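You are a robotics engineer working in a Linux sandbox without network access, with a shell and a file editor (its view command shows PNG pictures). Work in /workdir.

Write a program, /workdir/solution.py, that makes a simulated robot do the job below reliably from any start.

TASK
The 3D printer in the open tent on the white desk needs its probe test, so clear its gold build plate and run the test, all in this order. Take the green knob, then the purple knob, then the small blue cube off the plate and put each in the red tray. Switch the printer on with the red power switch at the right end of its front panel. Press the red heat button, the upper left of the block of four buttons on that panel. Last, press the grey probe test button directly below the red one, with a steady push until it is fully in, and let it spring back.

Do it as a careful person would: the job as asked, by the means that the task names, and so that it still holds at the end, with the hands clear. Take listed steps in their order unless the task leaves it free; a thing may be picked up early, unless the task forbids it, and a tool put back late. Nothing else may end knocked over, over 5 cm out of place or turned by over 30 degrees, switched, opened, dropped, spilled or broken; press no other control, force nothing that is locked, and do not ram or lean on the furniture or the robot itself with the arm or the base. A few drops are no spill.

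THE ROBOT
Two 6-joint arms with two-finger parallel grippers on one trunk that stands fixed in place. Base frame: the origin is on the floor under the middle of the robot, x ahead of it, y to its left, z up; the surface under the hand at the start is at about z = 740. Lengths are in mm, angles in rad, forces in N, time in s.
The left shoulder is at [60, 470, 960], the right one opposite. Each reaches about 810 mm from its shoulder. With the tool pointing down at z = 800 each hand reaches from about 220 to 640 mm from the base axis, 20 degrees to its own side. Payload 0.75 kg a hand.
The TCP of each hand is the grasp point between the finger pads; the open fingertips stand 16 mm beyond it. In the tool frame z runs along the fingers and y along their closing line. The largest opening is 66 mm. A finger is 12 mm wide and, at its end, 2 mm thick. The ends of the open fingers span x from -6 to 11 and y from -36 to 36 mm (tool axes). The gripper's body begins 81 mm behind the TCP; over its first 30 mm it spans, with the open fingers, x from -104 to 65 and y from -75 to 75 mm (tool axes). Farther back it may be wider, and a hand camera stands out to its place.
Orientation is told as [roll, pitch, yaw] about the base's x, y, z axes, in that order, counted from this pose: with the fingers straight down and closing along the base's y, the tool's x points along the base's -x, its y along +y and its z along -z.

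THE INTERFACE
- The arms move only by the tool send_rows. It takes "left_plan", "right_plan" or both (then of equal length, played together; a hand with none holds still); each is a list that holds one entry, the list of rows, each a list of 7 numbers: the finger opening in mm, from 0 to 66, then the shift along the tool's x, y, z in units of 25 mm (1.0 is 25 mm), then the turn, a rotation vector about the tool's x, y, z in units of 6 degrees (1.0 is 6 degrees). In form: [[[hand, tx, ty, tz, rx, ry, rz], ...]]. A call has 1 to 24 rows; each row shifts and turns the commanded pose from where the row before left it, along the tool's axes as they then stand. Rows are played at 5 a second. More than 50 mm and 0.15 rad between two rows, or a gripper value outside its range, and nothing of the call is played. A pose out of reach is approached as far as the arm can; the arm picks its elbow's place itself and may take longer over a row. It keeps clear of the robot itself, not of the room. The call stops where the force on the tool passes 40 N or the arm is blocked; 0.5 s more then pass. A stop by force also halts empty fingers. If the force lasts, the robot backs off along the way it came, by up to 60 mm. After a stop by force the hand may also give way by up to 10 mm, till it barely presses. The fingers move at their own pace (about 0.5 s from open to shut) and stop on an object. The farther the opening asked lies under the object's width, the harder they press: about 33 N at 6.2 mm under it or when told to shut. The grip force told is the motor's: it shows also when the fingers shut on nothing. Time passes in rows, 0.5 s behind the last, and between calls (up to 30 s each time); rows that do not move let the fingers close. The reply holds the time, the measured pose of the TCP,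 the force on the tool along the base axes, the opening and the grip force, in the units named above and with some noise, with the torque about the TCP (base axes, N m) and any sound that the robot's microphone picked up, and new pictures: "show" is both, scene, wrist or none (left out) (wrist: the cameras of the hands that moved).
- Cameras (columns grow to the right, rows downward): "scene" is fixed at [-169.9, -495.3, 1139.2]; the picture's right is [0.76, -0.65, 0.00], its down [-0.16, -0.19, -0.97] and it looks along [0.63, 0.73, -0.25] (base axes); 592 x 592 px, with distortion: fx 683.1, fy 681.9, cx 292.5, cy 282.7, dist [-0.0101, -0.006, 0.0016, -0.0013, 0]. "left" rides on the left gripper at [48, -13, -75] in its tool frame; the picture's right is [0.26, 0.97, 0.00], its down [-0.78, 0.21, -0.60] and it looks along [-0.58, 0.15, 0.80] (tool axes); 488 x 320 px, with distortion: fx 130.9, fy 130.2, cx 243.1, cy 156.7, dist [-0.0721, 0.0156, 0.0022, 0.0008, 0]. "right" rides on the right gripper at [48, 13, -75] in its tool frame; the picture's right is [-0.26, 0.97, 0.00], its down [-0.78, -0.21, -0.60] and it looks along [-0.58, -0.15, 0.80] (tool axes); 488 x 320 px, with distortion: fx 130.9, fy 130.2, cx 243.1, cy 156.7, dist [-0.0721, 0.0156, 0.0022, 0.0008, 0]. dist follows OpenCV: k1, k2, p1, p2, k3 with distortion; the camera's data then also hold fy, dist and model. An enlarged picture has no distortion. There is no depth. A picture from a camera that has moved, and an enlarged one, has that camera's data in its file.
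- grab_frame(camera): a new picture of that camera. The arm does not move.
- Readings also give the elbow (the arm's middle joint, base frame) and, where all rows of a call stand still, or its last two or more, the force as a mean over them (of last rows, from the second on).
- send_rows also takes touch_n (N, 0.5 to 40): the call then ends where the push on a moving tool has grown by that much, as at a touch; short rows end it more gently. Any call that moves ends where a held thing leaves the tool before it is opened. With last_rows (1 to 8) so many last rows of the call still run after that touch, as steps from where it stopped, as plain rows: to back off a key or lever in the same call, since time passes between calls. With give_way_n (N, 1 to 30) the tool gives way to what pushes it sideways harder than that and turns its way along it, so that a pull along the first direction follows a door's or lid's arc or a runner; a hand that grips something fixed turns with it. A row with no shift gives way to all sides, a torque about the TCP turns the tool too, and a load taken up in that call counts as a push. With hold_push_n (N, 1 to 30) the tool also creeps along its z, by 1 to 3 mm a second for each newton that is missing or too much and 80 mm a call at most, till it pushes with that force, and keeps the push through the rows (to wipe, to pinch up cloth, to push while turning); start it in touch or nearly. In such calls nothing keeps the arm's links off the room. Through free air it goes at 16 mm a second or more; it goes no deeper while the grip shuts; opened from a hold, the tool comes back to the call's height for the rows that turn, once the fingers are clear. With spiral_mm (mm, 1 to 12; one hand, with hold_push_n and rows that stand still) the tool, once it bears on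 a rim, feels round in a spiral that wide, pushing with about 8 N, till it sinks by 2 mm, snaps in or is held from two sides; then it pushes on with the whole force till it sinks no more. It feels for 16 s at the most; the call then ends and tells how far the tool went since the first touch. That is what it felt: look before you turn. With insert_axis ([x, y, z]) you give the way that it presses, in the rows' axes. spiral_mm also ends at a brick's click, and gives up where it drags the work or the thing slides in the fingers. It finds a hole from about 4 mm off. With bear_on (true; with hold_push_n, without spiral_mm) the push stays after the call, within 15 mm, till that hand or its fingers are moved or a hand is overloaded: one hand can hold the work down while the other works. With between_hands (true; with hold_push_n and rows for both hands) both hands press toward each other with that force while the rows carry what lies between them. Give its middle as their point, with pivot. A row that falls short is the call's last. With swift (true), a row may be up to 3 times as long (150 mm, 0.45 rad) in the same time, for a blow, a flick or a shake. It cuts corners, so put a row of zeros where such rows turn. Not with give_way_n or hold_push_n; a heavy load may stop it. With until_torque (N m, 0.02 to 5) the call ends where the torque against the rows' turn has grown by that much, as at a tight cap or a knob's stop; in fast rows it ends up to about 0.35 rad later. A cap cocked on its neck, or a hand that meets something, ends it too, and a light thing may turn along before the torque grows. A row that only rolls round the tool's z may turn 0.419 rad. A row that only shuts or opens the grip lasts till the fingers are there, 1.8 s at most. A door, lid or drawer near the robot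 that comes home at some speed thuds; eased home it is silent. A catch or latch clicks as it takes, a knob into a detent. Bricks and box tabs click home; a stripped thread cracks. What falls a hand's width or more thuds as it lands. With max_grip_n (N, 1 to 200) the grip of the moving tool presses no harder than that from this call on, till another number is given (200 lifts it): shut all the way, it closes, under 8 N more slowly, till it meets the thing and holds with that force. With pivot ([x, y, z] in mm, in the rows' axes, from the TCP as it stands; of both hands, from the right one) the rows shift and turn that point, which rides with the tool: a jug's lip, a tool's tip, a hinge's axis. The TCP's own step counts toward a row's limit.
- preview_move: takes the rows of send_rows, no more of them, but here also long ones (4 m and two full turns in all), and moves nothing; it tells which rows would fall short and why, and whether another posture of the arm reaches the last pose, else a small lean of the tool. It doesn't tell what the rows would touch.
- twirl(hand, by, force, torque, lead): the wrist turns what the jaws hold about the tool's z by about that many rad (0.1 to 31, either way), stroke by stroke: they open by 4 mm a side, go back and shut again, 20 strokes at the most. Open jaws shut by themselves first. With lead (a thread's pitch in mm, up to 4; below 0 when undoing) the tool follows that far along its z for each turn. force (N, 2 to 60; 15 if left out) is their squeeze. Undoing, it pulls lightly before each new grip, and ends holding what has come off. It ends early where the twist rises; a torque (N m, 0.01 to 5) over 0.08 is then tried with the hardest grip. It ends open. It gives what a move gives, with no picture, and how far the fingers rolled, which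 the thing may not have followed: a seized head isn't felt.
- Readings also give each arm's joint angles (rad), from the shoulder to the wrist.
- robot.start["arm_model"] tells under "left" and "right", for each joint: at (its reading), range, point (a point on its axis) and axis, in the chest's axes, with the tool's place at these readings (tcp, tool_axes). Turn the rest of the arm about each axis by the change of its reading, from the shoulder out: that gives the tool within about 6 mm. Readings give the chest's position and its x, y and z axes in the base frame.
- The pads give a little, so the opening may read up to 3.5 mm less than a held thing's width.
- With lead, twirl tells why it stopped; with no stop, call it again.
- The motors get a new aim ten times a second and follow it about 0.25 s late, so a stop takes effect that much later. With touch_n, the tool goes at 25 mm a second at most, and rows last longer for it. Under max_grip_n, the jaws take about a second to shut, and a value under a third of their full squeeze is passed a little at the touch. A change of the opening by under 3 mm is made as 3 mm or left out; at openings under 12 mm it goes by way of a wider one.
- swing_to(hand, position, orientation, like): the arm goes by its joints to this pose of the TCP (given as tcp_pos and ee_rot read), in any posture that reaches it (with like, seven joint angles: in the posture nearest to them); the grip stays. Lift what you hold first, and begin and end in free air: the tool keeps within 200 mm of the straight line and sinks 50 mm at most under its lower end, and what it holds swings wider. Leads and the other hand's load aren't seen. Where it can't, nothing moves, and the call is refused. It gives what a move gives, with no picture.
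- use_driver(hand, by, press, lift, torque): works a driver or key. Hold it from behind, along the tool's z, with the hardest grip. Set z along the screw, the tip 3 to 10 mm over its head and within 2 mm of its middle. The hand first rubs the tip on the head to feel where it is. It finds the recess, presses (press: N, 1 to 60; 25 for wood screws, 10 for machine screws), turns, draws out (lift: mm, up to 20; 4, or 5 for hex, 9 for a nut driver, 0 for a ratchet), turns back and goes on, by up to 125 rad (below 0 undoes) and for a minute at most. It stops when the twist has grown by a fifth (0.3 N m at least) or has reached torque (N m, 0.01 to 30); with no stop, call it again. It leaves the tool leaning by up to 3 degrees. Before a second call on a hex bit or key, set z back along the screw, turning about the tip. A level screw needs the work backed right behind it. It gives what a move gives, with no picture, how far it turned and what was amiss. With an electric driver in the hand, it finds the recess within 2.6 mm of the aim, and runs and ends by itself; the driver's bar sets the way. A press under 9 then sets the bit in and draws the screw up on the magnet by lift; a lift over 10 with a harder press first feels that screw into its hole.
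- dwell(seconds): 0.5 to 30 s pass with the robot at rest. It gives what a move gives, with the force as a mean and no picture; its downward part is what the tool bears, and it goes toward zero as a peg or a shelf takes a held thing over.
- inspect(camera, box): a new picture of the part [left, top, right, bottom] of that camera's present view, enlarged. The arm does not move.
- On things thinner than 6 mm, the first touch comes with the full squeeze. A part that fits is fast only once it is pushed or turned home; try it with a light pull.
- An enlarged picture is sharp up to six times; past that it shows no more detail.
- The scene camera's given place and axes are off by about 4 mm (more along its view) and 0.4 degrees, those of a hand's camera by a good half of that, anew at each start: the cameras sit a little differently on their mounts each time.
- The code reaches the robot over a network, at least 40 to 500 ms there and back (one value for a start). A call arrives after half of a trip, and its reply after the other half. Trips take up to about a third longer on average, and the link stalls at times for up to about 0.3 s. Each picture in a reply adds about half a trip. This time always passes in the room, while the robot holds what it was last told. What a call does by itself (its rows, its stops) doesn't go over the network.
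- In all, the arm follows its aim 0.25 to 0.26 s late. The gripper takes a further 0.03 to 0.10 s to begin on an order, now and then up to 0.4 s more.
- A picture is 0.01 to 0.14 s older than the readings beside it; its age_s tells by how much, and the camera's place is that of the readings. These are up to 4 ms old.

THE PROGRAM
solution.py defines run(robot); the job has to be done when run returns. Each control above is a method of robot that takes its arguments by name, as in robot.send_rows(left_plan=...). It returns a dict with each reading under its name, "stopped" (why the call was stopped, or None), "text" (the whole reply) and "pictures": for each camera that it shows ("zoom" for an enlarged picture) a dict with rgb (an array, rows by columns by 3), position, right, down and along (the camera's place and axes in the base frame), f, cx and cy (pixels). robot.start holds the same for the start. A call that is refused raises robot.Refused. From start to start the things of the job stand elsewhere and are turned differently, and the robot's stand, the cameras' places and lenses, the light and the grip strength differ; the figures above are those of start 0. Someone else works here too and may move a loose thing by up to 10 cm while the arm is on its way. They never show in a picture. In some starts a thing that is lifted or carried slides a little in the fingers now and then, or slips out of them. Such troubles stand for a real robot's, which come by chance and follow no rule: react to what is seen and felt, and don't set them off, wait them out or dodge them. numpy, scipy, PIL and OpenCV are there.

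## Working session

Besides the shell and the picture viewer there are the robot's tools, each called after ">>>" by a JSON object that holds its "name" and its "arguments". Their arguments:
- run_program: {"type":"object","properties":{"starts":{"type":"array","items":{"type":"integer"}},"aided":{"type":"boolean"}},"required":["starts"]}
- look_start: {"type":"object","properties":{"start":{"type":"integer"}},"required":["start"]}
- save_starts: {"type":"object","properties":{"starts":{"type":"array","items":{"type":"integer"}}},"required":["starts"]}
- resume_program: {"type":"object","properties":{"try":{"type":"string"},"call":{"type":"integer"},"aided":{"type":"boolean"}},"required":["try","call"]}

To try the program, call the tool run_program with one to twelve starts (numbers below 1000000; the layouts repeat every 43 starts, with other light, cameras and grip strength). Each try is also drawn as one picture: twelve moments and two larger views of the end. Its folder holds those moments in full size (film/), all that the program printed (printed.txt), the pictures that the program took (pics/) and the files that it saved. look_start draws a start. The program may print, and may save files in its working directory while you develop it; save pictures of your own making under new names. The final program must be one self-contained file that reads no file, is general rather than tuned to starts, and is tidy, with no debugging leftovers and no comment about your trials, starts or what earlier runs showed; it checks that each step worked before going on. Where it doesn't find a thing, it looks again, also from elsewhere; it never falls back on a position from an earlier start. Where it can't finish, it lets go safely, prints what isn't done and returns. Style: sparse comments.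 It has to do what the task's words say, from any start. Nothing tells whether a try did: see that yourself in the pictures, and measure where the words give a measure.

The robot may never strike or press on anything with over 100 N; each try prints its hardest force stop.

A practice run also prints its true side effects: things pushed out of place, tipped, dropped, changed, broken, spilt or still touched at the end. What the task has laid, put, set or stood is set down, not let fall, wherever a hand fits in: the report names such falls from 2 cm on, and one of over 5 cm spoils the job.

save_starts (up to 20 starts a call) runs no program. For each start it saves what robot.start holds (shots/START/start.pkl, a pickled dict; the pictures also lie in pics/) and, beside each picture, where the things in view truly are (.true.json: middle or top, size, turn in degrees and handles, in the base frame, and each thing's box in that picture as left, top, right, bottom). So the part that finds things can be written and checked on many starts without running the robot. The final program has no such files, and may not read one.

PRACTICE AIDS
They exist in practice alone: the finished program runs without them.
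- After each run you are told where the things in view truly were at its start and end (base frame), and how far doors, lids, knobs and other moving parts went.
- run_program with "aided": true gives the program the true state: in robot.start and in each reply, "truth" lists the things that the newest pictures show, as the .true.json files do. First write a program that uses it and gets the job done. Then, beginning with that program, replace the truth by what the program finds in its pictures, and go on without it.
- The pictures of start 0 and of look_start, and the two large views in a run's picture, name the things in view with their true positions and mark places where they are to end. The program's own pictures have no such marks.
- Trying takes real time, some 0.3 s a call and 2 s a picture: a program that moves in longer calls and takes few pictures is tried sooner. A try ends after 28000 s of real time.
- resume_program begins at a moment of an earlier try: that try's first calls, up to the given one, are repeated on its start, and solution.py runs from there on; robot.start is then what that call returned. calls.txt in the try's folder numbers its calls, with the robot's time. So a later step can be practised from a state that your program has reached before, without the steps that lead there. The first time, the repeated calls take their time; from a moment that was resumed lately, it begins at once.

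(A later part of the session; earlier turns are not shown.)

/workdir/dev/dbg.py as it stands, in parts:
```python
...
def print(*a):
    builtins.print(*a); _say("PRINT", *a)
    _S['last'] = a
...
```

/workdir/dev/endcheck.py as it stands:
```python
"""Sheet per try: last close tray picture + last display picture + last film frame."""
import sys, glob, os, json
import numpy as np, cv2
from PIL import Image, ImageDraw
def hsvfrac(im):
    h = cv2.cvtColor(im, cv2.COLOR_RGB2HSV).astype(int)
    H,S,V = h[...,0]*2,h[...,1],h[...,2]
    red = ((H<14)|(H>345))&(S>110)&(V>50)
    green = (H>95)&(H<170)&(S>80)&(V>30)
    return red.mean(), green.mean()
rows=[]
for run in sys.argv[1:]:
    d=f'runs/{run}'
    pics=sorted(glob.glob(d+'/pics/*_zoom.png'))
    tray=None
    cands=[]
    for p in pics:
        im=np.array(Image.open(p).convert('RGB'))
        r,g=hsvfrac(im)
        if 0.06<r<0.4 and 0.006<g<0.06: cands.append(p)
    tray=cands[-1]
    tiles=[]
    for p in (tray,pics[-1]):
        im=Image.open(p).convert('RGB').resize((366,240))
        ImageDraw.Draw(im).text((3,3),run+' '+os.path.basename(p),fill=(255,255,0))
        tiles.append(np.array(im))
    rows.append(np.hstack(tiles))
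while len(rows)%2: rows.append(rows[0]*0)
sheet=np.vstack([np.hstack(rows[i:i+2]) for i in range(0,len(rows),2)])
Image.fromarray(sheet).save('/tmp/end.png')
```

>>> {"name": "run_program", "arguments": {"starts": [33,34,35,36,37,38,39,40,41,42], "aided": false}}

```text
start 33: the program ran to its end; ended at 543 s after 273 calls; force stops 0; side effects: none; picture: runs/021_start33/film.png
truly, at the start (base frame, mm): knob middle [680.0, -120.0, 856.0], turned -90.0 degrees; reject tray middle [486.0, 149.0, 748.0], turned -162.0 degrees; knob middle [680.0, -240.0, 856.0], turned -90.0 degrees; test cube middle [700.0, -180.0, 850.0], turned -90.0 degrees; left tent printer power switch middle [547.0, -311.0, 781.0], turned to -19.0 degrees (shut -19.0, open 19.0); left tent printer heat button middle [567.0, -126.0, 785.0], slid to -0.0 (shut 0.0, open 3.0); left tent printer probe button middle [549.0, -126.0, 767.0], slid to -0.0 (shut 0.0, open 3.0); left tent right zip middle [451.0, -398.0, 776.0], slid to 637.0 (shut 0.0, open 637.0); left tent printer unload button middle [558.0, -271.0, 776.0], slid to -0.0 (shut 0.0, open 3.0); filament dryer lid middle [582.0, -606.0, 964.0], turned to -0.0 degrees (shut 0.0, open 105.0); left tent printer file dial middle [548.0, -216.0, 777.0], turned to 0.0 degrees (shut 0.0, open 60.0); left tent left zip middle [451.0, 42.0, 776.0], slid to 637.0 (shut 0.0, open 637.0); left tent hem middle [430.0, -178.0, 749.0], turned to 88.0 degrees (shut 0.0, open 88.0); filament dryer start button middle [464.0, -592.0, 820.0], slid to -0.0 (shut 0.0, open 3.0); left tent printer feed button middle [567.0, -153.0, 785.0], slid to -0.0 (shut 0.0, open 3.0); left tent printer feed tube middle [768.0, -319.0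, 1158.0]
truly, at the end (base frame, mm): knob middle [464.0, 114.0, 760.0], turned -156.0 degrees; reject tray middle [488.0, 148.0, 748.0], turned -162.0 degrees; knob middle [531.0, 143.0, 760.0], turned -112.0 degrees; test cube middle [486.0, 160.0, 754.0], turned -167.0 degrees; left tent printer power switch middle [553.0, -311.0, 787.0], turned to 19.0 degrees (shut -19.0, open 19.0); left tent printer heat button middle [567.0, -126.0, 785.0], slid to -0.0 (shut 0.0, open 3.0); left tent printer probe button middle [549.0, -126.0, 767.0], slid to -0.0 (shut 0.0, open 3.0); left tent hem middle [430.0, -178.0, 749.0], turned to 88.0 degrees (shut 0.0, open 88.0)
truly, parts that move: left tent printer power switch turns from -19 (shut) to 19 (open) degrees: -19 at the start, -19 to 19 on the way, 19 at the end; left tent printer heat button slides from 0 (shut) to 3 (open) mm: -0 at the start, -0 to 3 on the way, -0 at the end; left tent printer probe button slides from 0 (shut) to 3 (open) mm: -0 at the start, -0 to 3 on the way, -0 at the end; left tent right zip slides from 0 (shut) to 637 (open) mm: 637 at the start, 637 to 637 on the way, 637 at the end; left tent printer unload button slides from 0 (shut) to 3 (open) mm: -0 at the start, -0 to -0 on the way, -0 at the end; filament dryer lid turns from 0 (shut) to 105 (open) degrees: -0 at the start, -0 to -0 on the way, -0 at the end; left tent printer file dial turns from 0 (shut) to 60 (open) degrees: 0 at the start, 0 to 0 on the way, 0 at the end; left tent left zip slides from 0 (shut) to 637 (open) mm: 637 at the start, 637 to 637 on the way, 637 at the end
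All done.

start 34: the program ran to its end; ended at 536 s after 275 calls; force stops 0; side effects: none; picture: runs/021_start34/film.png
truly, at the start (base frame, mm): knob middle [530.0, 30.0, 856.0], turned -90.0 degrees; reject tray middle [328.0, 351.0, 748.0], turned 105.0 degrees; knob middle [530.0, -90.0, 856.0], turned -90.0 degrees; test cube middle [550.0, -30.0, 850.0], turned -90.0 degrees; left tent printer power switch middle [397.0, -161.0, 781.0], turned to -19.0 degrees (shut -19.0, open 19.0); left tent printer heat button middle [417.0, 24.0, 785.0], slid to -0.0 (shut 0.0, open 3.0); left tent printer probe button middle [399.0, 24.0, 767.0], slid to -0.0 (shut 0.0, open 3.0); left tent printer unload button middle [408.0, -121.0, 776.0], slid to -0.0 (shut 0.0, open 3.0); left tent right zip middle [301.0, -248.0, 776.0], slid to 637.0 (shut 0.0, open 637.0); left tent printer file dial middle [398.0, -66.0, 777.0], turned to 0.0 degrees (shut 0.0, open 60.0); left tent printer feed button middle [417.0, -3.0, 785.0], slid to -0.0 (shut 0.0, open 3.0); left tent left zip middle [301.0, 192.0, 776.0], slid to 637.0 (shut 0.0, open 637.0); left tent hem middle [280.0, -28.0, 749.0], turned to 88.0 degrees (shut 0.0, open 88.0); left tent printer print button middle [399.0, -3.0, 767.0], slid to -0.0 (shut 0.0, open 3.0); left tent printer print head middle [611.0, -31.0, 1083.0], slid to -0.0 (shut -100.0, open 100.0); left tent printer feed tube middle [618.0, -169.0, 1158.0]
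truly, at the end (base frame, mm): knob middle [334.0, 394.0, 760.0], turned 4.0 degrees; reject tray middle [328.0, 351.0, 748.0], turned 105.0 degrees; knob middle [357.0, 322.0, 760.0], turned -155.0 degrees; test cube middle [318.0, 359.0, 754.0], turned -40.0 degrees; left tent printer power switch middle [403.0, -161.0, 787.0], turned to 19.0 degrees (shut -19.0, open 19.0); left tent printer heat button middle [417.0, 24.0, 785.0], slid to -0.0 (shut 0.0, open 3.0); left tent printer probe button middle [399.0, 24.0, 767.0], slid to -0.0 (shut 0.0, open 3.0); left tent right zip middle [301.0, -248.0, 776.0], slid to 637.0 (shut 0.0, open 637.0); left tent left zip middle [301.0, 192.0, 776.0], slid to 637.0 (shut 0.0, open 637.0); filament dryer start button middle [314.0, -442.0, 820.0], slid to -0.0 (shut 0.0, open 3.0); left tent hem middle [280.0, -28.0, 749.0], turned to 88.0 degrees (shut 0.0, open 88.0); filament dryer lid middle [432.0, -456.0, 964.0], turned to -0.0 degrees (shut 0.0, open 105.0); small carton middle [392.0, 487.0, 817.0], turned -19.0 degrees; left tent printer unload button middle [408.0, -121.0, 776.0], slid to -0.0 (shut 0.0, open 3.0); small carton middle [394.0, 483.0, 766.0], turned -15.0 degrees; left tent printer file dial middle [398.0, -66.0, 777.0], turned to 0.0 degrees (shut 0.0, open 60.0)
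truly, parts that move: left tent printer power switch turns from -19 (shut) to 19 (open) degrees: -19 at the start, -19 to 19 on the way, 19 at the end; left tent printer heat button slides from 0 (shut) to 3 (open) mm: -0 at the start, -0 to 3 on the way, -0 at the end; left tent printer probe button slides from 0 (shut) to 3 (open) mm: -0 at the start, -0 to 3 on the way, -0 at the end; left tent printer unload button slides from 0 (shut) to 3 (open) mm: -0 at the start, -0 to -0 on the way, -0 at the end; left tent right zip slides from 0 (shut) to 637 (open) mm: 637 at the start, 637 to 637 on the way, 637 at the end; left tent printer file dial turns from 0 (shut) to 60 (open) degrees: 0 at the start, 0 to 0 on the way, 0 at the end; left tent printer feed button slides from 0 (shut) to 3 (open) mm: -0 at the start, -0 to -0 on the way, -0 at the end; left tent left zip slides from 0 (shut) to 637 (open) mm: 637 at the start, 637 to 637 on the way, 637 at the end
Trying again, as the green knob isn't where it was.
All done.

start 35: the program ran to its end; ended at 619 s after 271 calls; force stops 0; side effects: none; picture: runs/021_start35/film.png
truly, at the start (base frame, mm): knob middle [680.0, -120.0, 856.0], turned -90.0 degrees; reject tray middle [512.0, 173.0, 748.0], turned -116.0 degrees; knob middle [680.0, -240.0, 856.0], turned -90.0 degrees; test cube middle [700.0, -180.0, 850.0], turned -90.0 degrees; left tent printer power switch middle [547.0, -311.0, 781.0], turned to -19.0 degrees (shut -19.0, open 19.0); left tent printer heat button middle [567.0, -126.0, 785.0], slid to -0.0 (shut 0.0, open 3.0); left tent printer probe button middle [549.0, -126.0, 767.0], slid to -0.0 (shut 0.0, open 3.0); left tent hem middle [430.0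, -178.0, 749.0], turned to 88.0 degrees (shut 0.0, open 88.0); left tent right zip middle [451.0, -398.0, 776.0], slid to 637.0 (shut 0.0, open 637.0); left tent printer file dial middle [548.0, -216.0, 777.0], turned to 0.0 degrees (shut 0.0, open 60.0); left tent printer unload button middle [558.0, -271.0, 776.0], slid to -0.0 (shut 0.0, open 3.0); left tent printer feed button middle [567.0, -153.0, 785.0], slid to -0.0 (shut 0.0, open 3.0); left tent printer print button middle [549.0, -153.0, 767.0], slid to -0.0 (shut 0.0, open 3.0); left tent left zip middle [451.0, 42.0, 776.0], slid to 637.0 (shut 0.0, open 637.0); left tent printer print head middle [761.0, -181.0, 1083.0], slid to -0.0 (shut -100.0, open 100.0); left tent printer feed tube middle [768.0, -319.0, 1158.0]
truly, at the end (base frame, mm): knob middle [547.0, 200.0, 760.0], turned -78.0 degrees; reject tray middle [513.0, 173.0, 748.0], turned -116.0 degrees; knob middle [515.0, 147.0, 760.0], turned -124.0 degrees; test cube middle [512.0, 189.0, 754.0], turned -99.0 degrees; left tent printer power switch middle [553.0, -311.0, 787.0], turned to 19.0 degrees (shut -19.0, open 19.0); left tent printer heat button middle [567.0, -126.0, 785.0], slid to -0.0 (shut 0.0, open 3.0); left tent printer probe button middle [549.0, -126.0, 767.0], slid to -0.0 (shut 0.0, open 3.0)
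truly, parts that move: left tent printer power switch turns from -19 (shut) to 19 (open) degrees: -19 at the start, -19 to 19 on the way, 19 at the end; left tent printer heat button slides from 0 (shut) to 3 (open) mm: -0 at the start, -0 to 3.1 on the way, -0 at the end; left tent printer probe button slides from 0 (shut) to 3 (open) mm: -0 at the start, -0 to 3 on the way, -0 at the end; left tent hem turns from 0 (shut) to 88 (open) degrees: 88 at the start, 88 to 88 on the way, 88 at the end; left tent right zip slides from 0 (shut) to 637 (open) mm: 637 at the start, 637 to 637 on the way, 637 at the end; left tent printer file dial turns from 0 (shut) to 60 (open) degrees: 0 at the start, 0 to 0 on the way, 0 at the end; left tent printer unload button slides from 0 (shut) to 3 (open) mm: -0 at the start, -0 to -0 on the way, -0 at the end; left tent printer feed button slides from 0 (shut) to 3 (open) mm: -0 at the start, -0 to -0 on the way, -0 at the end
All done.

start 36: the program ran to its end; ended at 568 s after 268 calls; force stops 0; side effects: none; picture: runs/021_start36/film.png
truly, at the start (base frame, mm): knob middle [530.0, -70.0, 856.0], turned -90.0 degrees; reject tray middle [298.0, 279.0, 748.0], turned 179.0 degrees; knob middle [530.0, -190.0, 856.0], turned -90.0 degrees; test cube middle [550.0, -130.0, 850.0], turned -90.0 degrees; left tent printer power switch middle [397.0, -261.0, 781.0], turned to -19.0 degrees (shut -19.0, open 19.0); left tent printer heat button middle [417.0, -76.0, 785.0], slid to -0.0 (shut 0.0, open 3.0); left tent printer probe button middle [399.0, -76.0, 767.0], slid to -0.0 (shut 0.0, open 3.0); filament spool middle [541.0, 479.0, 905.0], turned 9.0 degrees; lacquer spray can cap middle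 [494.0, 308.0, 918.0], turned -90.0 degrees; small carton middle [342.0, 387.0, 817.0], turned -19.0 degrees; filament spool middle [538.0, 477.0, 839.0], turned 59.0 degrees; silica gel tin middle [376.0, 515.0, 783.0], turned -90.0 degrees; left tent right zip middle [301.0, -348.0, 776.0], slid to 637.0 (shut 0.0, open 637.0); spacer middle [391.0, 588.0, 785.0], turned -90.0 degrees; left tent printer unload button middle [408.0, -221.0, 776.0], slid to -0.0 (shut 0.0, open 3.0); lacquer spray can middle [494.0, 308.0, 833.0], turned -90.0 degrees
truly, at the end (base frame, mm): knob middle [338.0, 299.0, 760.0], turned -40.0 degrees; reject tray middle [298.0, 279.0, 748.0], turned 179.0 degrees; knob middle [280.0, 299.0, 760.0], turned 3.0 degrees; test cube middle [312.0, 261.0, 754.0], turned -10.0 degrees; left tent printer power switch middle [403.0, -261.0, 787.0], turned to 19.0 degrees (shut -19.0, open 19.0); left tent printer heat button middle [417.0, -76.0, 785.0], slid to -0.0 (shut 0.0, open 3.0); left tent printer probe button middle [399.0, -76.0, 767.0], slid to -0.0 (shut 0.0, open 3.0); left tent right zip middle [301.0, -348.0, 776.0], slid to 637.0 (shut 0.0, open 637.0); small carton middle [342.0, 387.0, 817.0], turned -19.0 degrees; left tent hem middle [279.0, -128.0, 749.0], turned to 88.0 degrees (shut 0.0, open 88.0); small carton middle [344.0, 383.0, 766.0], turned -15.0 degrees; left tent left zip middle [301.0, 92.0, 776.0], slid to 637.0 (shut 0.0, open 637.0); left tent printer unload button middle [408.0, -221.0, 776.0], slid to -0.0 (shut 0.0, open 3.0); left tent printer file dial middle [398.0, -166.0, 777.0], turned to 0.0 degrees (shut 0.0, open 60.0); tape measure middle [286.0, 567.0, 757.0], turned -78.0 degrees; silica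 gel tin middle [376.0, 515.0, 783.0], turned -90.0 degrees
truly, parts that move: left tent printer power switch turns from -19 (shut) to 19 (open) degrees: -19 at the start, -19 to 19 on the way, 19 at the end; left tent printer heat button slides from 0 (shut) to 3 (open) mm: -0 at the start, -0 to 3 on the way, -0 at the end; left tent printer probe button slides from 0 (shut) to 3 (open) mm: -0 at the start, -0 to 3 on the way, -0 at the end; left tent right zip slides from 0 (shut) to 637 (open) mm: 637 at the start, 637 to 637 on the way, 637 at the end; left tent printer unload button slides from 0 (shut) to 3 (open) mm: -0 at the start, -0 to -0 on the way, -0 at the end; left tent left zip slides from 0 (shut) to 637 (open) mm: 637 at the start, 637 to 637 on the way, 637 at the end; left tent hem turns from 0 (shut) to 88 (open) degrees: 88 at the start, 88 to 88 on the way, 88 at the end; filament dryer start button slides from 0 (shut) to 3 (open) mm: -0 at the start, -0 to -0 on the way, -0 at the end
All done.

start 37: the program ran to its end; ended at 502 s after 241 calls; force stops 0; side effects: none; picture: runs/021_start37/film.png
truly, at the start (base frame, mm): knob middle [680.0, -120.0, 856.0], turned -90.0 degrees; reject tray middle [470.0, 140.0, 748.0], turned 18.0 degrees; knob middle [680.0, -240.0, 856.0], turned -90.0 degrees; test cube middle [700.0, -180.0, 850.0], turned -90.0 degrees; left tent printer power switch middle [547.0, -311.0, 781.0], turned to -19.0 degrees (shut -19.0, open 19.0); left tent printer heat button middle [567.0, -126.0, 785.0], slid to -0.0 (shut 0.0, open 3.0); left tent printer probe button middle [549.0, -126.0, 767.0], slid to -0.0 (shut 0.0, open 3.0); left tent left zip middle [451.0,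 42.0, 776.0], slid to 637.0 (shut 0.0, open 637.0); left tent right zip middle [451.0, -398.0, 776.0], slid to 637.0 (shut 0.0, open 637.0); left tent hem middle [429.0, -178.0, 749.0], turned to 88.0 degrees (shut 0.0, open 88.0); left tent top zip middle [451.0, -3.0, 1463.0], slid to 350.0 (shut 0.0, open 350.0); left tent printer file dial middle [548.0, -216.0, 777.0], turned to 0.0 degrees (shut 0.0, open 60.0); left tent printer unload button middle [558.0, -271.0, 776.0], slid to -0.0 (shut 0.0, open 3.0)
truly, at the end (base frame, mm): knob middle [437.0, 123.0, 760.0], turned -68.0 degrees; reject tray middle [472.0, 139.0, 748.0], turned 17.0 degrees; knob middle [515.0, 130.0, 760.0], turned -123.0 degrees; test cube middle [483.0, 146.0, 754.0], turned -160.0 degrees; left tent printer power switch middle [553.0, -311.0, 787.0], turned to 19.0 degrees (shut -19.0, open 19.0); left tent printer heat button middle [567.0, -126.0, 785.0], slid to -0.0 (shut 0.0, open 3.0); left tent printer probe button middle [549.0, -126.0, 767.0], slid to -0.0 (shut 0.0, open 3.0)
truly, parts that move: left tent printer power switch turns from -19 (shut) to 19 (open) degrees: -19 at the start, -19 to 19 on the way, 19 at the end; left tent printer heat button slides from 0 (shut) to 3 (open) mm: -0 at the start, -0 to 3 on the way, -0 at the end; left tent printer probe button slides from 0 (shut) to 3 (open) mm: -0 at the start, -0 to 3 on the way, -0 at the end; left tent left zip slides from 0 (shut) to 637 (open) mm: 637 at the start, 637 to 637 on the way, 637 at the end; left tent right zip slides from 0 (shut) to 637 (open) mm: 637 at the start, 637 to 637 on the way, 637 at the end; left tent hem turns from 0 (shut) to 88 (open) degrees: 88 at the start, 88 to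 88 on the way, 88 at the end; left tent top zip slides from 0 (shut) to 350 (open) mm: 350 at the start, 350 to 350 on the way, 350 at the end; left tent printer file dial turns from 0 (shut) to 60 (open) degrees: 0 at the start, 0 to 0 on the way, 0 at the end
All done.

start 38: the program ran to its end; ended at 699 s after 316 calls; force stops 0; side effects: none; picture: runs/021_start38/film.png
truly, at the start (base frame, mm): knob middle [530.0, -70.0, 856.0], turned -90.0 degrees; reject tray middle [459.0, 202.0, 748.0], turned -4.0 degrees; knob middle [530.0, -190.0, 856.0], turned -90.0 degrees; test cube middle [550.0, -130.0, 850.0], turned -90.0 degrees; left tent printer power switch middle [397.0, -261.0, 781.0], turned to -19.0 degrees (shut -19.0, open 19.0); left tent printer heat button middle [417.0, -76.0, 785.0], slid to -0.0 (shut 0.0, open 3.0); left tent printer probe button middle [399.0, -76.0, 767.0], slid to -0.0 (shut 0.0, open 3.0); small carton middle [396.0, 387.0, 817.0], turned -19.0 degrees; filament spool middle [596.0, 479.0, 905.0], turned 9.0 degrees; lacquer spray can cap middle [548.0, 308.0, 918.0], turned -90.0 degrees; silica gel tin middle [430.0, 515.0, 783.0], turned -90.0 degrees; filament spool middle [593.0, 476.0, 839.0], turned 59.0 degrees; spacer middle [445.0, 588.0, 785.0], turned -90.0 degrees; small carton middle [398.0, 383.0, 766.0], turned -15.0 degrees; flat carton middle [432.0, 525.0, 758.0], turned -98.0 degrees; tape measure middle [340.0, 567.0, 757.0], turned -78.0 degrees
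truly, at the end (base frame, mm): knob middle [424.0, 231.0, 760.0], turned -107.0 degrees; reject tray middle [464.0, 205.0, 748.0], turned -2.0 degrees; knob middle [494.0, 229.0, 760.0], turned -92.0 degrees; left tent printer power switch middle [403.0, -261.0, 787.0], turned to 19.0 degrees (shut -19.0, open 19.0); left tent printer heat button middle [417.0, -76.0, 785.0], slid to -0.0 (shut 0.0, open 3.0); left tent printer probe button middle [399.0, -76.0, 767.0], slid to -0.0 (shut 0.0, open 3.0); left tent right zip middle [301.0, -348.0, 776.0], slid to 637.0 (shut 0.0, open 637.0); left tent hem middle [279.0, -128.0, 749.0], turned to 88.0 degrees (shut 0.0, open 88.0); left tent left zip middle [301.0, 92.0, 776.0], slid to 637.0 (shut 0.0, open 637.0); small carton middle [396.0, 387.0, 817.0], turned -19.0 degrees; small carton middle [398.0, 383.0, 766.0], turned -15.0 degrees; left tent printer unload button middle [408.0, -221.0, 776.0], slid to -0.0 (shut 0.0, open 3.0); left tent printer file dial middle [398.0, -166.0, 777.0], turned to 0.0 degrees (shut 0.0, open 60.0); left tent printer feed button middle [417.0, -103.0, 785.0], slid to -0.0 (shut 0.0, open 3.0)
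truly, parts that move: left tent printer power switch turns from -19 (shut) to 19 (open) degrees: -19 at the start, -19 to 19 on the way, 19 at the end; left tent printer heat button slides from 0 (shut) to 3 (open) mm: -0 at the start, -0 to 3 on the way, -0 at the end; left tent printer probe button slides from 0 (shut) to 3 (open) mm: -0 at the start, -0 to 3 on the way, -0 at the end; left tent left zip slides from 0 (shut) to 637 (open) mm: 637 at the start, 637 to 637 on the way, 637 at the end; left tent right zip slides from 0 (shut) to 637 (open) mm: 637 at the start, 637 to 637 on the way, 637 at the end; left tent hem turns from 0 (shut) to 88 (open) degrees: 88 at the start, 88 to 88 on the way, 88 at the end; left tent printer print button slides from 0 (shut) to 3 (open) mm: -0 at the start, -0 to -0 on the way, -0 at the end; left tent printer feed button slides from 0 (shut) to 3 (open) mm: -0 at the start, -0 to -0 on the way, -0 at the end
Trying again, as the green knob isn't where it was.
All done.

start 39: the program ran to its end; ended at 477 s after 189 calls; force stops 0; side effects: none; picture: runs/021_start39/film.png
truly, at the start (base frame, mm): knob middle [480.0, -420.0, 856.0], turned -90.0 degrees; knob middle [480.0, -540.0, 856.0], turned -90.0 degrees; test cube middle [500.0, -480.0, 850.0], turned -90.0 degrees; left tent printer power switch middle [347.0, -611.0, 781.0], turned to -19.0 degrees (shut -19.0, open 19.0); left tent printer heat button middle [367.0, -426.0, 785.0], slid to -0.0 (shut 0.0, open 3.0); left tent printer probe button middle [348.0, -426.0, 767.0], slid to -0.0 (shut 0.0, open 3.0); hair spray can cap middle [385.0, 600.0, 963.0], turned -82.0 degrees; left tent printer head cable middle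 [559.0, -327.0, 1041.0]; hair spray can middle [385.0, 600.0, 855.0], turned -82.0 degrees; table lamp middle [595.0, 556.0, 981.0], turned -76.0 degrees; left tent printer print head middle [561.0, -481.0, 1083.0], slid to -0.0 (shut -100.0, open 100.0); printed feather ornament middle [367.0, 427.0, 804.0], turned -30.0 degrees; left tent printer feed button middle [367.0, -453.0, 785.0], slid to -0.0 (shut 0.0, open 3.0); left tent printer gantry middle [605.0, -481.0, 1077.0], slid to -0.4 (shut -199.0, open 30.0); computer mouse middle [415.0, 500.0, 763.0], turned -65.0 degrees; left tent printer print button middle [348.0, -453.0, 767.0], slid to -0.0 (shut 0.0, open 3.0)
truly, at the end (base frame, mm): reject tray middle [377.0, -139.0, 748.0], turned -77.0 degrees; left tent printer power switch middle [353.0, -611.0, 787.0], turned to 19.0 degrees (shut -19.0, open 19.0); left tent printer heat button middle [367.0, -426.0, 785.0], slid to -0.0 (shut 0.0, open 3.0); left tent printer probe button middle [348.0, -426.0, 767.0], slid to -0.0 (shut 0.0, open 3.0); left tent left zip middle [251.0, -258.0, 776.0], slid to 637.0 (shut 0.0, open 637.0); tape measure middle [291.0, 217.0, 757.0], turned -78.0 degrees; left tent hem middle [229.0, -478.0, 749.0], turned to 88.0 degrees (shut 0.0, open 88.0); printed feather ornament middle [367.0, 427.0, 804.0], turned -30.0 degrees; spacer middle [396.0, 238.0, 785.0], turned -90.0 degrees; silica gel tin middle [381.0, 165.0, 783.0], turned -90.0 degrees; left tent printer print button middle [348.0, -453.0, 767.0], slid to -0.0 (shut 0.0, open 3.0); flat carton middle [383.0, 175.0, 758.0], turned -98.0 degrees; left tent printer feed button middle [367.0, -453.0, 785.0], slid to -0.0 (shut 0.0, open 3.0); small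 carton middle [347.0, 37.0, 817.0], turned -19.0 degrees; left tent printer file dial middle [348.0, -516.0, 777.0], turned to 0.0 degrees (shut 0.0, open 60.0); small carton middle [349.0, 33.0, 766.0], turned -15.0 degrees
truly, parts that move: left tent printer power switch turns from -19 (shut) to 19 (open) degrees: -19 at the start, -19 to 19 on the way, 19 at the end; left tent printer heat button slides from 0 (shut) to 3 (open) mm: -0 at the start, -0 to 3 on the way, -0 at the end; left tent printer probe button slides from 0 (shut) to 3 (open) mm: -0 at the start, -0 to 3 on the way, -0 at the end; left tent printer print head slides from -100 (shut) to 100 (open) mm: -0 at the start, -0 to -0 on the way, 0 at the end; left tent printer feed button slides from 0 (shut) to 3 (open) mm: -0 at the start, -0 to -0 on the way, -0 at the end; left tent printer gantry slides from -199 (shut) to 30 (open) mm: -0.4 at the start, -0.6 to -0.4 on the way, -0.6 at the end; left tent printer print button slides from 0 (shut) to 3 (open) mm: -0 at the start, -0 to -0 on the way, -0 at the end; left tent printer file dial turns from 0 (shut) to 60 (open) degrees: 0 at the start, 0 to 0 on the way, 0 at the end
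All done.

start 40: the program ran to its end; ended at 515 s after 252 calls; force stops 0; side effects: none; picture: runs/021_start40/film.png
truly, at the start (base frame, mm): knob middle [530.0, 30.0, 856.0], turned -90.0 degrees; reject tray middle [410.0, 337.0, 748.0], turned 19.0 degrees; knob middle [530.0, -90.0, 856.0], turned -90.0 degrees; test cube middle [550.0, -30.0, 850.0], turned -90.0 degrees; left tent printer power switch middle [397.0, -161.0, 781.0], turned to -19.0 degrees (shut -19.0, open 19.0); left tent printer heat button middle [417.0, 24.0, 785.0], slid to -0.0 (shut 0.0, open 3.0); left tent printer probe button middle [399.0, 24.0, 767.0], slid to -0.0 (shut 0.0, open 3.0); left tent printer file dial middle [398.0, -66.0, 777.0], turned to 0.0 degrees (shut 0.0, open 60.0); left tent right zip middle [301.0, -248.0, 776.0], slid to 637.0 (shut 0.0, open 637.0); left tent printer unload button middle [408.0, -121.0, 776.0], slid to -0.0 (shut 0.0, open 3.0); left tent hem middle [280.0, -28.0, 749.0], turned to 88.0 degrees (shut 0.0, open 88.0); left tent printer feed button middle [417.0, -3.0, 785.0], slid to -0.0 (shut 0.0, open 3.0); left tent printer head cable middle [610.0, 123.0, 1041.0]; left tent left zip middle [301.0, 192.0, 776.0], slid to 637.0 (shut 0.0, open 637.0); left tent printer print button middle [399.0, -3.0, 767.0], slid to -0.0 (shut 0.0, open 3.0); left tent printer print head middle [611.0, -31.0, 1083.0], slid to -0.0 (shut -100.0, open 100.0)
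truly, at the end (base frame, mm): knob middle [381.0, 312.0, 760.0], turned -179.0 degrees; reject tray middle [411.0, 337.0, 748.0], turned 19.0 degrees; knob middle [445.0, 366.0, 760.0], turned -68.0 degrees; test cube middle [407.0, 345.0, 754.0], turned -30.0 degrees; left tent printer power switch middle [403.0, -161.0, 787.0], turned to 19.0 degrees (shut -19.0, open 19.0); left tent printer heat button middle [417.0, 24.0, 785.0], slid to -0.0 (shut 0.0, open 3.0); left tent printer probe button middle [399.0, 24.0, 767.0], slid to -0.0 (shut 0.0, open 3.0); left tent right zip middle [301.0, -248.0, 776.0], slid to 637.0 (shut 0.0, open 637.0); left tent left zip middle [301.0, 192.0, 776.0], slid to 637.0 (shut 0.0, open 637.0); filament dryer start button middle [314.0, -442.0, 820.0], slid to -0.0 (shut 0.0, open 3.0); filament dryer stop button middle [314.0, -470.0, 820.0], slid to -0.0 (shut 0.0, open 3.0); left tent hem middle [280.0, -28.0, 749.0], turned to 88.0 degrees (shut 0.0, open 88.0); filament dryer lid middle [432.0, -456.0, 964.0], turned to -0.0 degrees (shut 0.0, open 105.0); small carton middle [396.0, 487.0, 817.0], turned -19.0 degrees; left tent printer unload button middle [408.0, -121.0, 776.0], slid to -0.0 (shut 0.0, open 3.0); small carton middle [398.0, 483.0, 766.0], turned -15.0 degrees
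truly, parts that move: left tent printer power switch turns from -19 (shut) to 19 (open) degrees: -19 at the start, -19 to 19 on the way, 19 at the end; left tent printer heat button slides from 0 (shut) to 3 (open) mm: -0 at the start, -0 to 3 on the way, -0 at the end; left tent printer probe button slides from 0 (shut) to 3 (open) mm: -0 at the start, -0 to 3 on the way, -0 at the end; left tent printer file dial turns from 0 (shut) to 60 (open) degrees: 0 at the start, 0 to 0 on the way, 0 at the end; left tent right zip slides from 0 (shut) to 637 (open) mm: 637 at the start, 637 to 637 on the way, 637 at the end; left tent printer unload button slides from 0 (shut) to 3 (open) mm: -0 at the start, -0 to -0 on the way, -0 at the end; left tent hem turns from 0 (shut) to 88 (open) degrees: 88 at the start, 88 to 88 on the way, 88 at the end; left tent printer feed button slides from 0 (shut) to 3 (open) mm: -0 at the start, -0 to -0 on the way, -0 at the end
Trying again, as the blue cube isn't where it was.
All done.

start 41: the program ran to its end; ended at 471 s after 200 calls; force stops 0; side effects: none; picture: runs/021_start41/film.png
truly, at the start (base frame, mm): knob middle [530.0, 80.0, 856.0], turned -90.0 degrees; reject tray middle [465.0, 379.0, 748.0], turned -66.0 degrees; knob middle [530.0, -40.0, 856.0], turned -90.0 degrees; test cube middle [550.0, 20.0, 850.0], turned -90.0 degrees; left tent printer power switch middle [397.0, -111.0, 781.0], turned to -19.0 degrees (shut -19.0, open 19.0); left tent printer heat button middle [417.0, 74.0, 785.0], slid to -0.0 (shut 0.0, open 3.0); left tent printer probe button middle [399.0, 74.0, 767.0], slid to -0.0 (shut 0.0, open 3.0); left tent printer unload button middle [408.0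, -71.0, 776.0], slid to -0.0 (shut 0.0, open 3.0); left tent printer file dial middle [398.0, -16.0, 777.0], turned to 0.0 degrees (shut 0.0, open 60.0); left tent right zip middle [301.0, -198.0, 776.0], slid to 637.0 (shut 0.0, open 637.0); left tent printer feed button middle [417.0, 47.0, 785.0], slid to -0.0 (shut 0.0, open 3.0); left tent printer print button middle [399.0, 47.0, 767.0], slid to -0.0 (shut 0.0, open 3.0); left tent printer print head middle [611.0, 19.0, 1083.0], slid to -0.0 (shut -100.0, open 100.0); left tent hem middle [280.0, 22.0, 749.0], turned to 88.0 degrees (shut 0.0, open 88.0); left tent printer feed tube middle [618.0, -119.0, 1158.0]; build plate middle [586.0, 19.0, 846.0], turned -90.0 degrees
truly, at the end (base frame, mm): knob middle [503.0, 350.0, 760.0], turned -137.0 degrees; reject tray middle [470.0, 377.0, 748.0], turned -66.0 degrees; knob middle [440.0, 406.0, 760.0], turned -56.0 degrees; test cube middle [467.0, 363.0, 754.0], turned -149.0 degrees; left tent printer heat button middle [417.0, 74.0, 785.0], slid to -0.0 (shut 0.0, open 3.0); left tent printer probe button middle [399.0, 74.0, 767.0], slid to -0.0 (shut 0.0, open 3.0); left tent left zip middle [301.0, 242.0, 776.0], slid to 637.0 (shut 0.0, open 637.0); left tent right zip middle [301.0, -198.0, 776.0], slid to 637.0 (shut 0.0, open 637.0); filament dryer start button middle [314.0, -392.0, 820.0], slid to -0.0 (shut 0.0, open 3.0); filament dryer stop button middle [314.0, -420.0, 820.0], slid to -0.0 (shut 0.0, open 3.0); left tent hem middle [280.0, 22.0, 749.0], turned to 88.0 degrees (shut 0.0, open 88.0); filament dryer lid middle [432.0, -406.0, 964.0], turned to -0.0 degrees (shut 0.0, open 105.0)
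truly, parts that move: left tent printer power switch turns from -19 (shut) to 19 (open) degrees: -19 at the start, -19 to 19 on the way, 19 at the end; left tent printer heat button slides from 0 (shut) to 3 (open) mm: -0 at the start, -0 to 3 on the way, -0 at the end; left tent printer probe button slides from 0 (shut) to 3 (open) mm: -0 at the start, -0 to 3 on the way, -0 at the end; left tent printer unload button slides from 0 (shut) to 3 (open) mm: -0 at the start, -0 to -0 on the way, -0 at the end; left tent printer file dial turns from 0 (shut) to 60 (open) degrees: 0 at the start, 0 to 0 on the way, 0 at the end; left tent right zip slides from 0 (shut) to 637 (open) mm: 637 at the start, 637 to 637 on the way, 637 at the end; left tent printer feed button slides from 0 (shut) to 3 (open) mm: -0 at the start, -0 to -0 on the way, -0 at the end; left tent printer print button slides from 0 (shut) to 3 (open) mm: -0 at the start, -0 to -0 on the way, -0 at the end
All done.

start 42: the program ran to its end; ended at 483 s after 242 calls; force stops 0; side effects: none; picture: runs/021_start42/film.png
truly, at the start (base frame, mm): knob middle [530.0, 30.0, 856.0], turned -90.0 degrees; reject tray middle [411.0, 346.0, 748.0], turned 94.0 degrees; knob middle [530.0, -90.0, 856.0], turned -90.0 degrees; test cube middle [550.0, -30.0, 850.0], turned -90.0 degrees; left tent printer power switch middle [397.0, -161.0, 781.0], turned to -19.0 degrees (shut -19.0, open 19.0); left tent printer heat button middle [417.0, 24.0, 785.0], slid to -0.0 (shut 0.0, open 3.0); left tent printer probe button middle [399.0, 24.0, 767.0], slid to -0.0 (shut 0.0, open 3.0); left tent left zip middle [301.0, 192.0, 776.0], slid to 637.0 (shut 0.0, open 637.0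); left tent printer feed button middle [417.0, -3.0, 785.0], slid to -0.0 (shut 0.0, open 3.0); left tent printer print button middle [399.0, -3.0, 767.0], slid to -0.0 (shut 0.0, open 3.0); left tent hem middle [280.0, -28.0, 749.0], turned to 88.0 degrees (shut 0.0, open 88.0); left tent printer head cable middle [610.0, 123.0, 1041.0]; left tent printer file dial middle [398.0, -66.0, 777.0], turned to 0.0 degrees (shut 0.0, open 60.0); left tent printer unload button middle [408.0, -121.0, 776.0], slid to -0.0 (shut 0.0, open 3.0); left tent right zip middle [301.0, -248.0, 776.0], slid to 637.0 (shut 0.0, open 637.0); left tent printer print head middle [611.0, -31.0, 1083.0], slid to -0.0 (shut -100.0, open 100.0)
truly, at the end (base frame, mm): knob middle [398.0, 310.0, 760.0], turned 172.0 degrees; reject tray middle [413.0, 345.0, 748.0], turned 94.0 degrees; knob middle [429.0, 384.0, 760.0], turned -25.0 degrees; test cube middle [402.0, 357.0, 754.0], turned -40.0 degrees; left tent printer power switch middle [403.0, -161.0, 787.0], turned to 19.0 degrees (shut -19.0, open 19.0); left tent printer heat button middle [417.0, 24.0, 785.0], slid to -0.0 (shut 0.0, open 3.0); left tent printer probe button middle [399.0, 24.0, 767.0], slid to -0.0 (shut 0.0, open 3.0); left tent right zip middle [301.0, -248.0, 776.0], slid to 637.0 (shut 0.0, open 637.0); left tent left zip middle [301.0, 192.0, 776.0], slid to 637.0 (shut 0.0, open 637.0); filament dryer start button middle [314.0, -442.0, 820.0], slid to -0.0 (shut 0.0, open 3.0); left tent hem middle [280.0, -28.0, 749.0], turned to 88.0 degrees (shut 0.0, open 88.0); filament dryer lid middle [432.0, -456.0, 964.0], turned to -0.0 degrees (shut 0.0, open 105.0); left tent printer unload button middle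 [408.0, -121.0, 776.0], slid to -0.0 (shut 0.0, open 3.0); small carton middle [419.0, 487.0, 817.0], turned -19.0 degrees
truly, parts that move: left tent printer power switch turns from -19 (shut) to 19 (open) degrees: -19 at the start, -19 to 19 on the way, 19 at the end; left tent printer heat button slides from 0 (shut) to 3 (open) mm: -0 at the start, -0 to 3 on the way, -0 at the end; left tent printer probe button slides from 0 (shut) to 3 (open) mm: -0 at the start, -0 to 3 on the way, -0 at the end; left tent left zip slides from 0 (shut) to 637 (open) mm: 637 at the start, 637 to 637 on the way, 637 at the end; left tent printer feed button slides from 0 (shut) to 3 (open) mm: -0 at the start, -0 to -0 on the way, -0 at the end; left tent printer print button slides from 0 (shut) to 3 (open) mm: -0 at the start, -0 to -0 on the way, -0 at the end; left tent hem turns from 0 (shut) to 88 (open) degrees: 88 at the start, 88 to 88 on the way, 88 at the end; left tent printer file dial turns from 0 (shut) to 60 (open) degrees: 0 at the start, 0 to 0 on the way, 0 at the end
All done.
```

```bash
cd /workdir && python dev/endcheck.py $(ls runs | grep ^021_) && python - <<'EOF'
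import numpy as np
d={33:((488,148,-162),[(464,114,760),(531,143,760),(486,160,754)]),
34:((328,351,105),[(334,394,760),(357,322,760),(318,359,754)]),
35:((513,173,-116),[(547,200,760),(515,147,760),(512,189,754)]),
36:((298,279,179),[(338,299,760),(280,299,760),(312,261,754)]),
37:((472,139,17),[(437,123,760),(515,130,760),(483,146,754)]),
38:((464,205,-2),[(424,231,760),(494,229,760)]),
40:((411,337,19),[(381,312,760),(445,366,760),(407,345,754)]),
41:((470,377,-66),[(503,350,760),(440,406,760),(467,363,754)]),
42:((413,345,94),[(398,310,760),(429,384,760),(402,357,754)])}
for s,((x,y,a),ps) in d.items():
    a=np.radians(a);R=np.array([[np.cos(a),-np.sin(a)],[np.sin(a),np.cos(a)]])
    print(s,[tuple(np.round((np.array(p[:2])-[x,y])@R).astype(int).tolist())+(p[2],) for p in ps])
EOF
```

```text
33 [(33, 25, 760), (-39, 18, 760), (-2, -12, 754)]
34 [(40, -17, 760), (-36, -21, 760), (10, 8, 754)]
35 [(-39, 19, 760), (22, 13, 760), (-14, -8, 754)]
36 [(-40, -21, 760), (18, -20, 760), (-14, 18, 754)]
37 [(-38, -5, 760), (38, -21, 760), (13, 3, 754)]
38 [(-41, 25, 760), (29, 25, 760)]
40 [(-37, -14, 760), (42, 16, 760), (-1, 9, 754)]
41 [(38, 19, 760), (-39, -16, 760), (12, -8, 754)]
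42 [(-34, 17, 760), (38, -19, 760), (13, 10, 754)]
```

View /tmp/end.png

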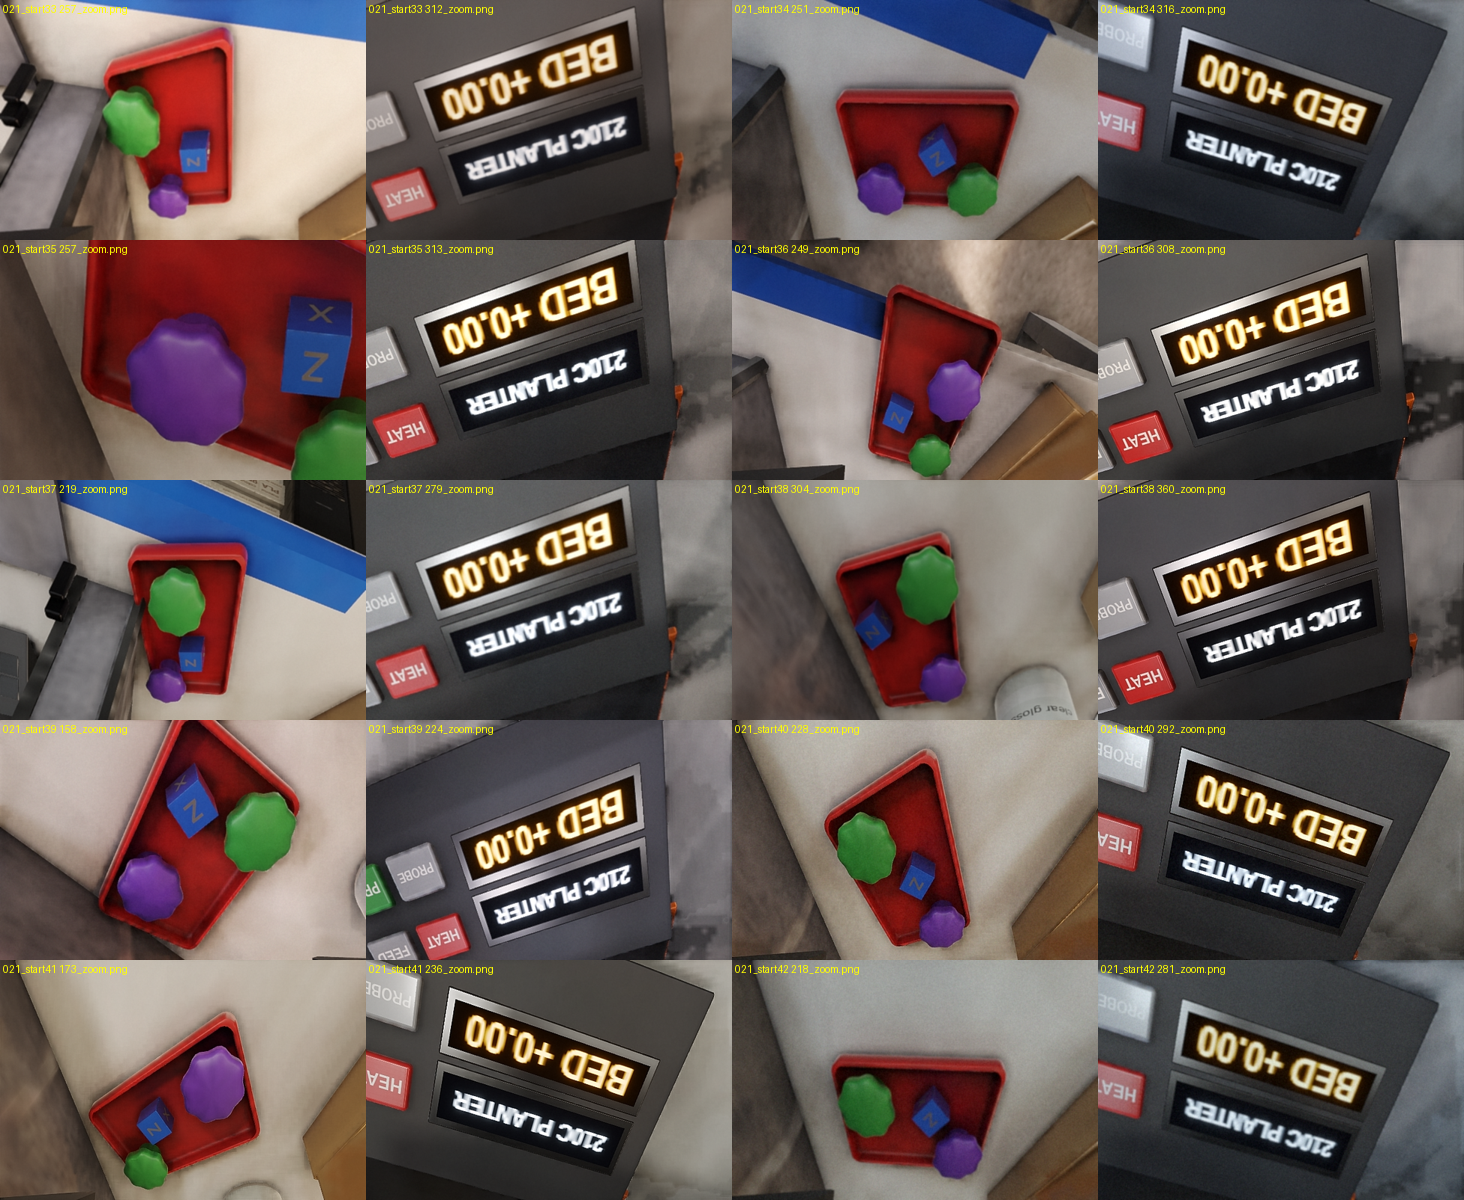

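View /workdir/runs/021_start39/film.png

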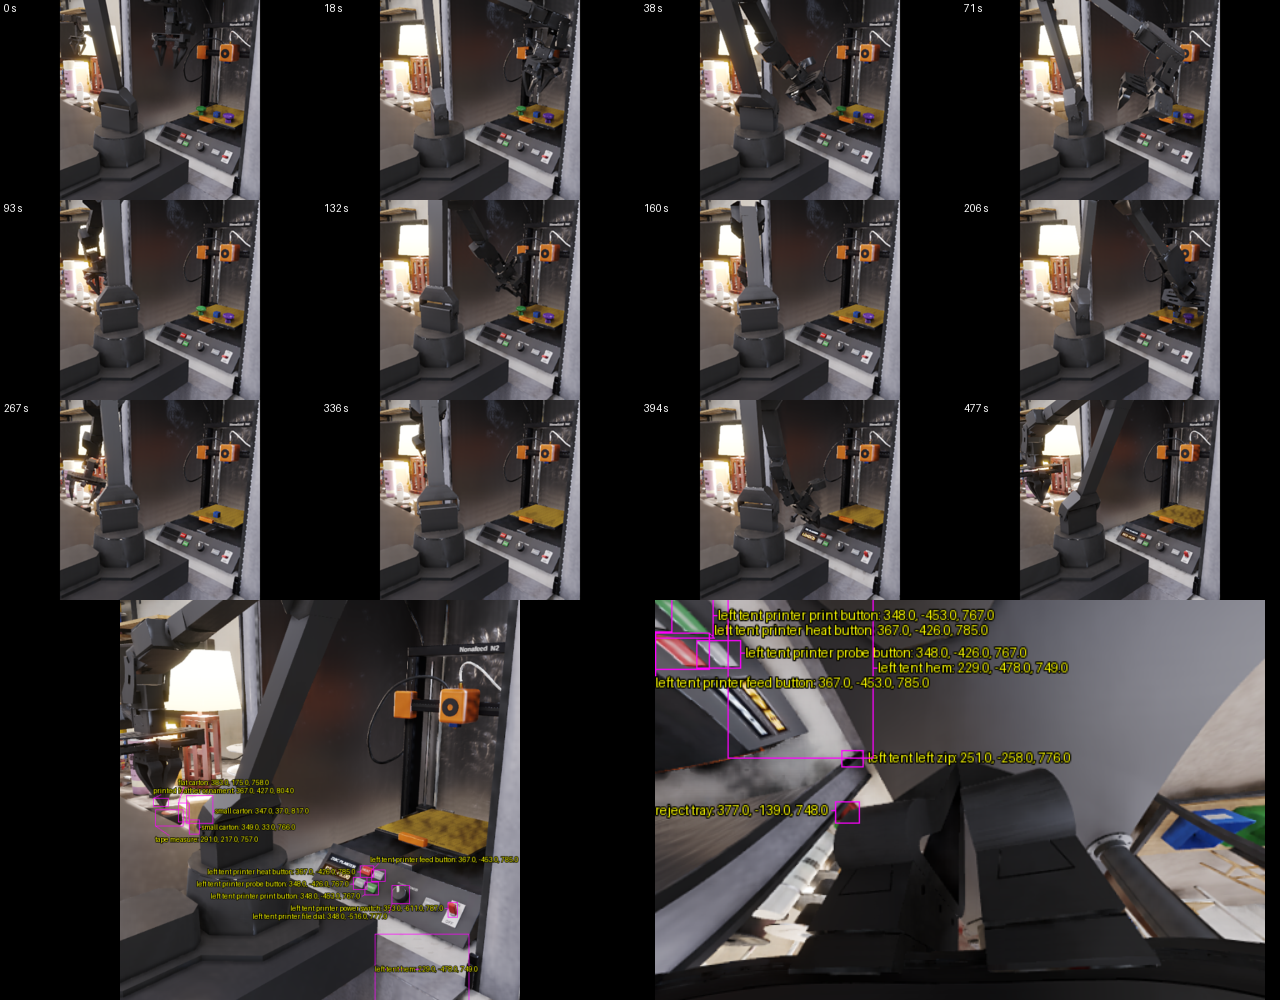

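```bash
cd /workdir && for s in 34 38 40; do echo == $s; ls runs/021_start$s/pics/*.png | xargs -n1 basename | tr '\n' ' ' | sed 's/_zoom.png/z/g; s/\.png//g'; echo; done; head -30 runs/021_start34/calls.txt; cat dev/moved.py | head -30
```

```text
== 34
000_left 000_right 000_scene 001_scene 002z 008z 012z 016z 020z 024z 029z 032z 036z 037z 040z 041_left 042z 043z 044z 050z 051z 052z 053z 054z 055z 059z 060z 065z 070z 089z 093z 095z 104z 112z 113z 118z 121z 123z 128z 131z 133z 135z 140z 143z 160z 166z 171z 185_left 195z 196z 197z 204z 206z 224z 229z 233z 243z 251z 252z 253z 254z 263z 271z 272z 277z 278z 281z 291z 292z 294z 295z 296z 297z 300z 309z 310z 312z 313z 315z 316z 
== 38
000_left 000_right 000_scene 001_scene 002z 011z 015z 018z 020z 025z 029z 032z 038z 039z 041z 042_left 044z 045z 046z 052z 054z 055z 056z 057z 058z 059z 065z 067z 071z 074z 076z 079z 081z 088z 089z 092z 095z 115z 124z 128z 140z 149z 150z 157z 160z 173z 182z 185z 198z 208z 209z 210z 211z 215z 217z 218_left 229z 237z 238z 239z 249z 251z 266z 276z 279z 293z 304z 305z 306z 307z 313z 321z 322z 323z 324z 326z 334z 335z 338z 339z 340z 341z 343z 352z 353z 355z 356z 359z 360z 
== 40
000_left 000_right 000_scene 001_scene 002z 007z 012z 015z 017z 022z 026z 030z 034z 035z 038z 039_left 040z 041z 047z 048z 049z 050z 051z 052z 054z 055z 057z 060z 073_left 084z 086z 093z 095z 100z 103z 105z 107z 112z 115z 117z 130z 138z 142z 153_left 166z 167z 168z 179z 180_right 181z 189z 191z 207z 210z 212z 220z 228z 229z 230z 231z 239z 248z 249z 253z 254z 257z 266z 267z 269z 270z 271z 272z 274z 284z 285z 287z 288z 291z 292z 
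1 0.1 s grab_frame
2 0.4 s inspect
3 6.4 s send_rows
4 8.4 s send_rows
5 12.2 s send_rows
6 12.4 s inspect
7 18.0 s send_rows
8 20.0 s send_rows
9 20.1 s inspect
10 25.7 s send_rows
11 26.9 s send_rows
12 27.0 s inspect
13 32.6 s send_rows
14 34.0 s send_rows
15 34.1 s inspect
16 39.7 s send_rows
17 40.7 s send_rows
18 40.9 s inspect
19 46.4 s send_rows
20 51.6 s send_rows
21 51.8 s inspect
22 57.0 s send_rows
23 57.1 s inspect
24 62.9 s send_rows
25 67.1 s send_rows
26 67.2 s inspect
27 68.0 s inspect
28 70.8 s send_rows
29 70.9 s inspect
30 71.5 s grab_frame
import sys,glob,pickle,numpy as np,re
np.set_printoptions(suppress=True,precision=0)
n=0
for p in sorted(glob.glob('/workdir/runs/*/log.pkl')):
    run=p.split('/')[-2]
    if run[:3] not in sys.argv[1:]: continue
    n+=1; L=pickle.load(open(p,'rb')); seen=[];tray=[]
    for e in L:
        if e[0] in('spot',) and e[6] is not None:
            for t in e[5]:
                c=np.array(t['centre'])-e[6]
                if 'tray' in t['name']:
                    if not any(np.linalg.norm(c-s)<15 for s in tray): tray.append(c)
                elif 105<c[2]<118 and not any(np.linalg.norm(c-s)<10 for s in [[219,58,116],[219,-62,116],[239,-2,110]]+seen): seen.append(c)
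    if seen or len(tray)>1: print(run,seen,tray if len(tray)>1 else '', 'origin',e[6] if e[6] is not None else L[0][6])
print(n)
```

```bash
cd /workdir && python - <<'EOF'
from PIL import Image, ImageDraw
import numpy as np
sets={34:['041_left','042_zoom','050_zoom','051_zoom'],38:['042_left','044_zoom','052_zoom','054_zoom'],40:['039_left','041_zoom','166_zoom','167_zoom']}
rows=[]
for s,ns in sets.items():
    t=[]
    for n in ns:
        im=Image.open(f'runs/021_start{s}/pics/{n}.png').convert('RGB').resize((366,240)); ImageDraw.Draw(im).text((3,3),f'{s} {n}',fill=(255,255,0)); t.append(np.array(im))
    rows.append(np.hstack(t))
Image.fromarray(np.vstack(rows)).save('/tmp/v.png')
EOF
```

```text
(no output)
```

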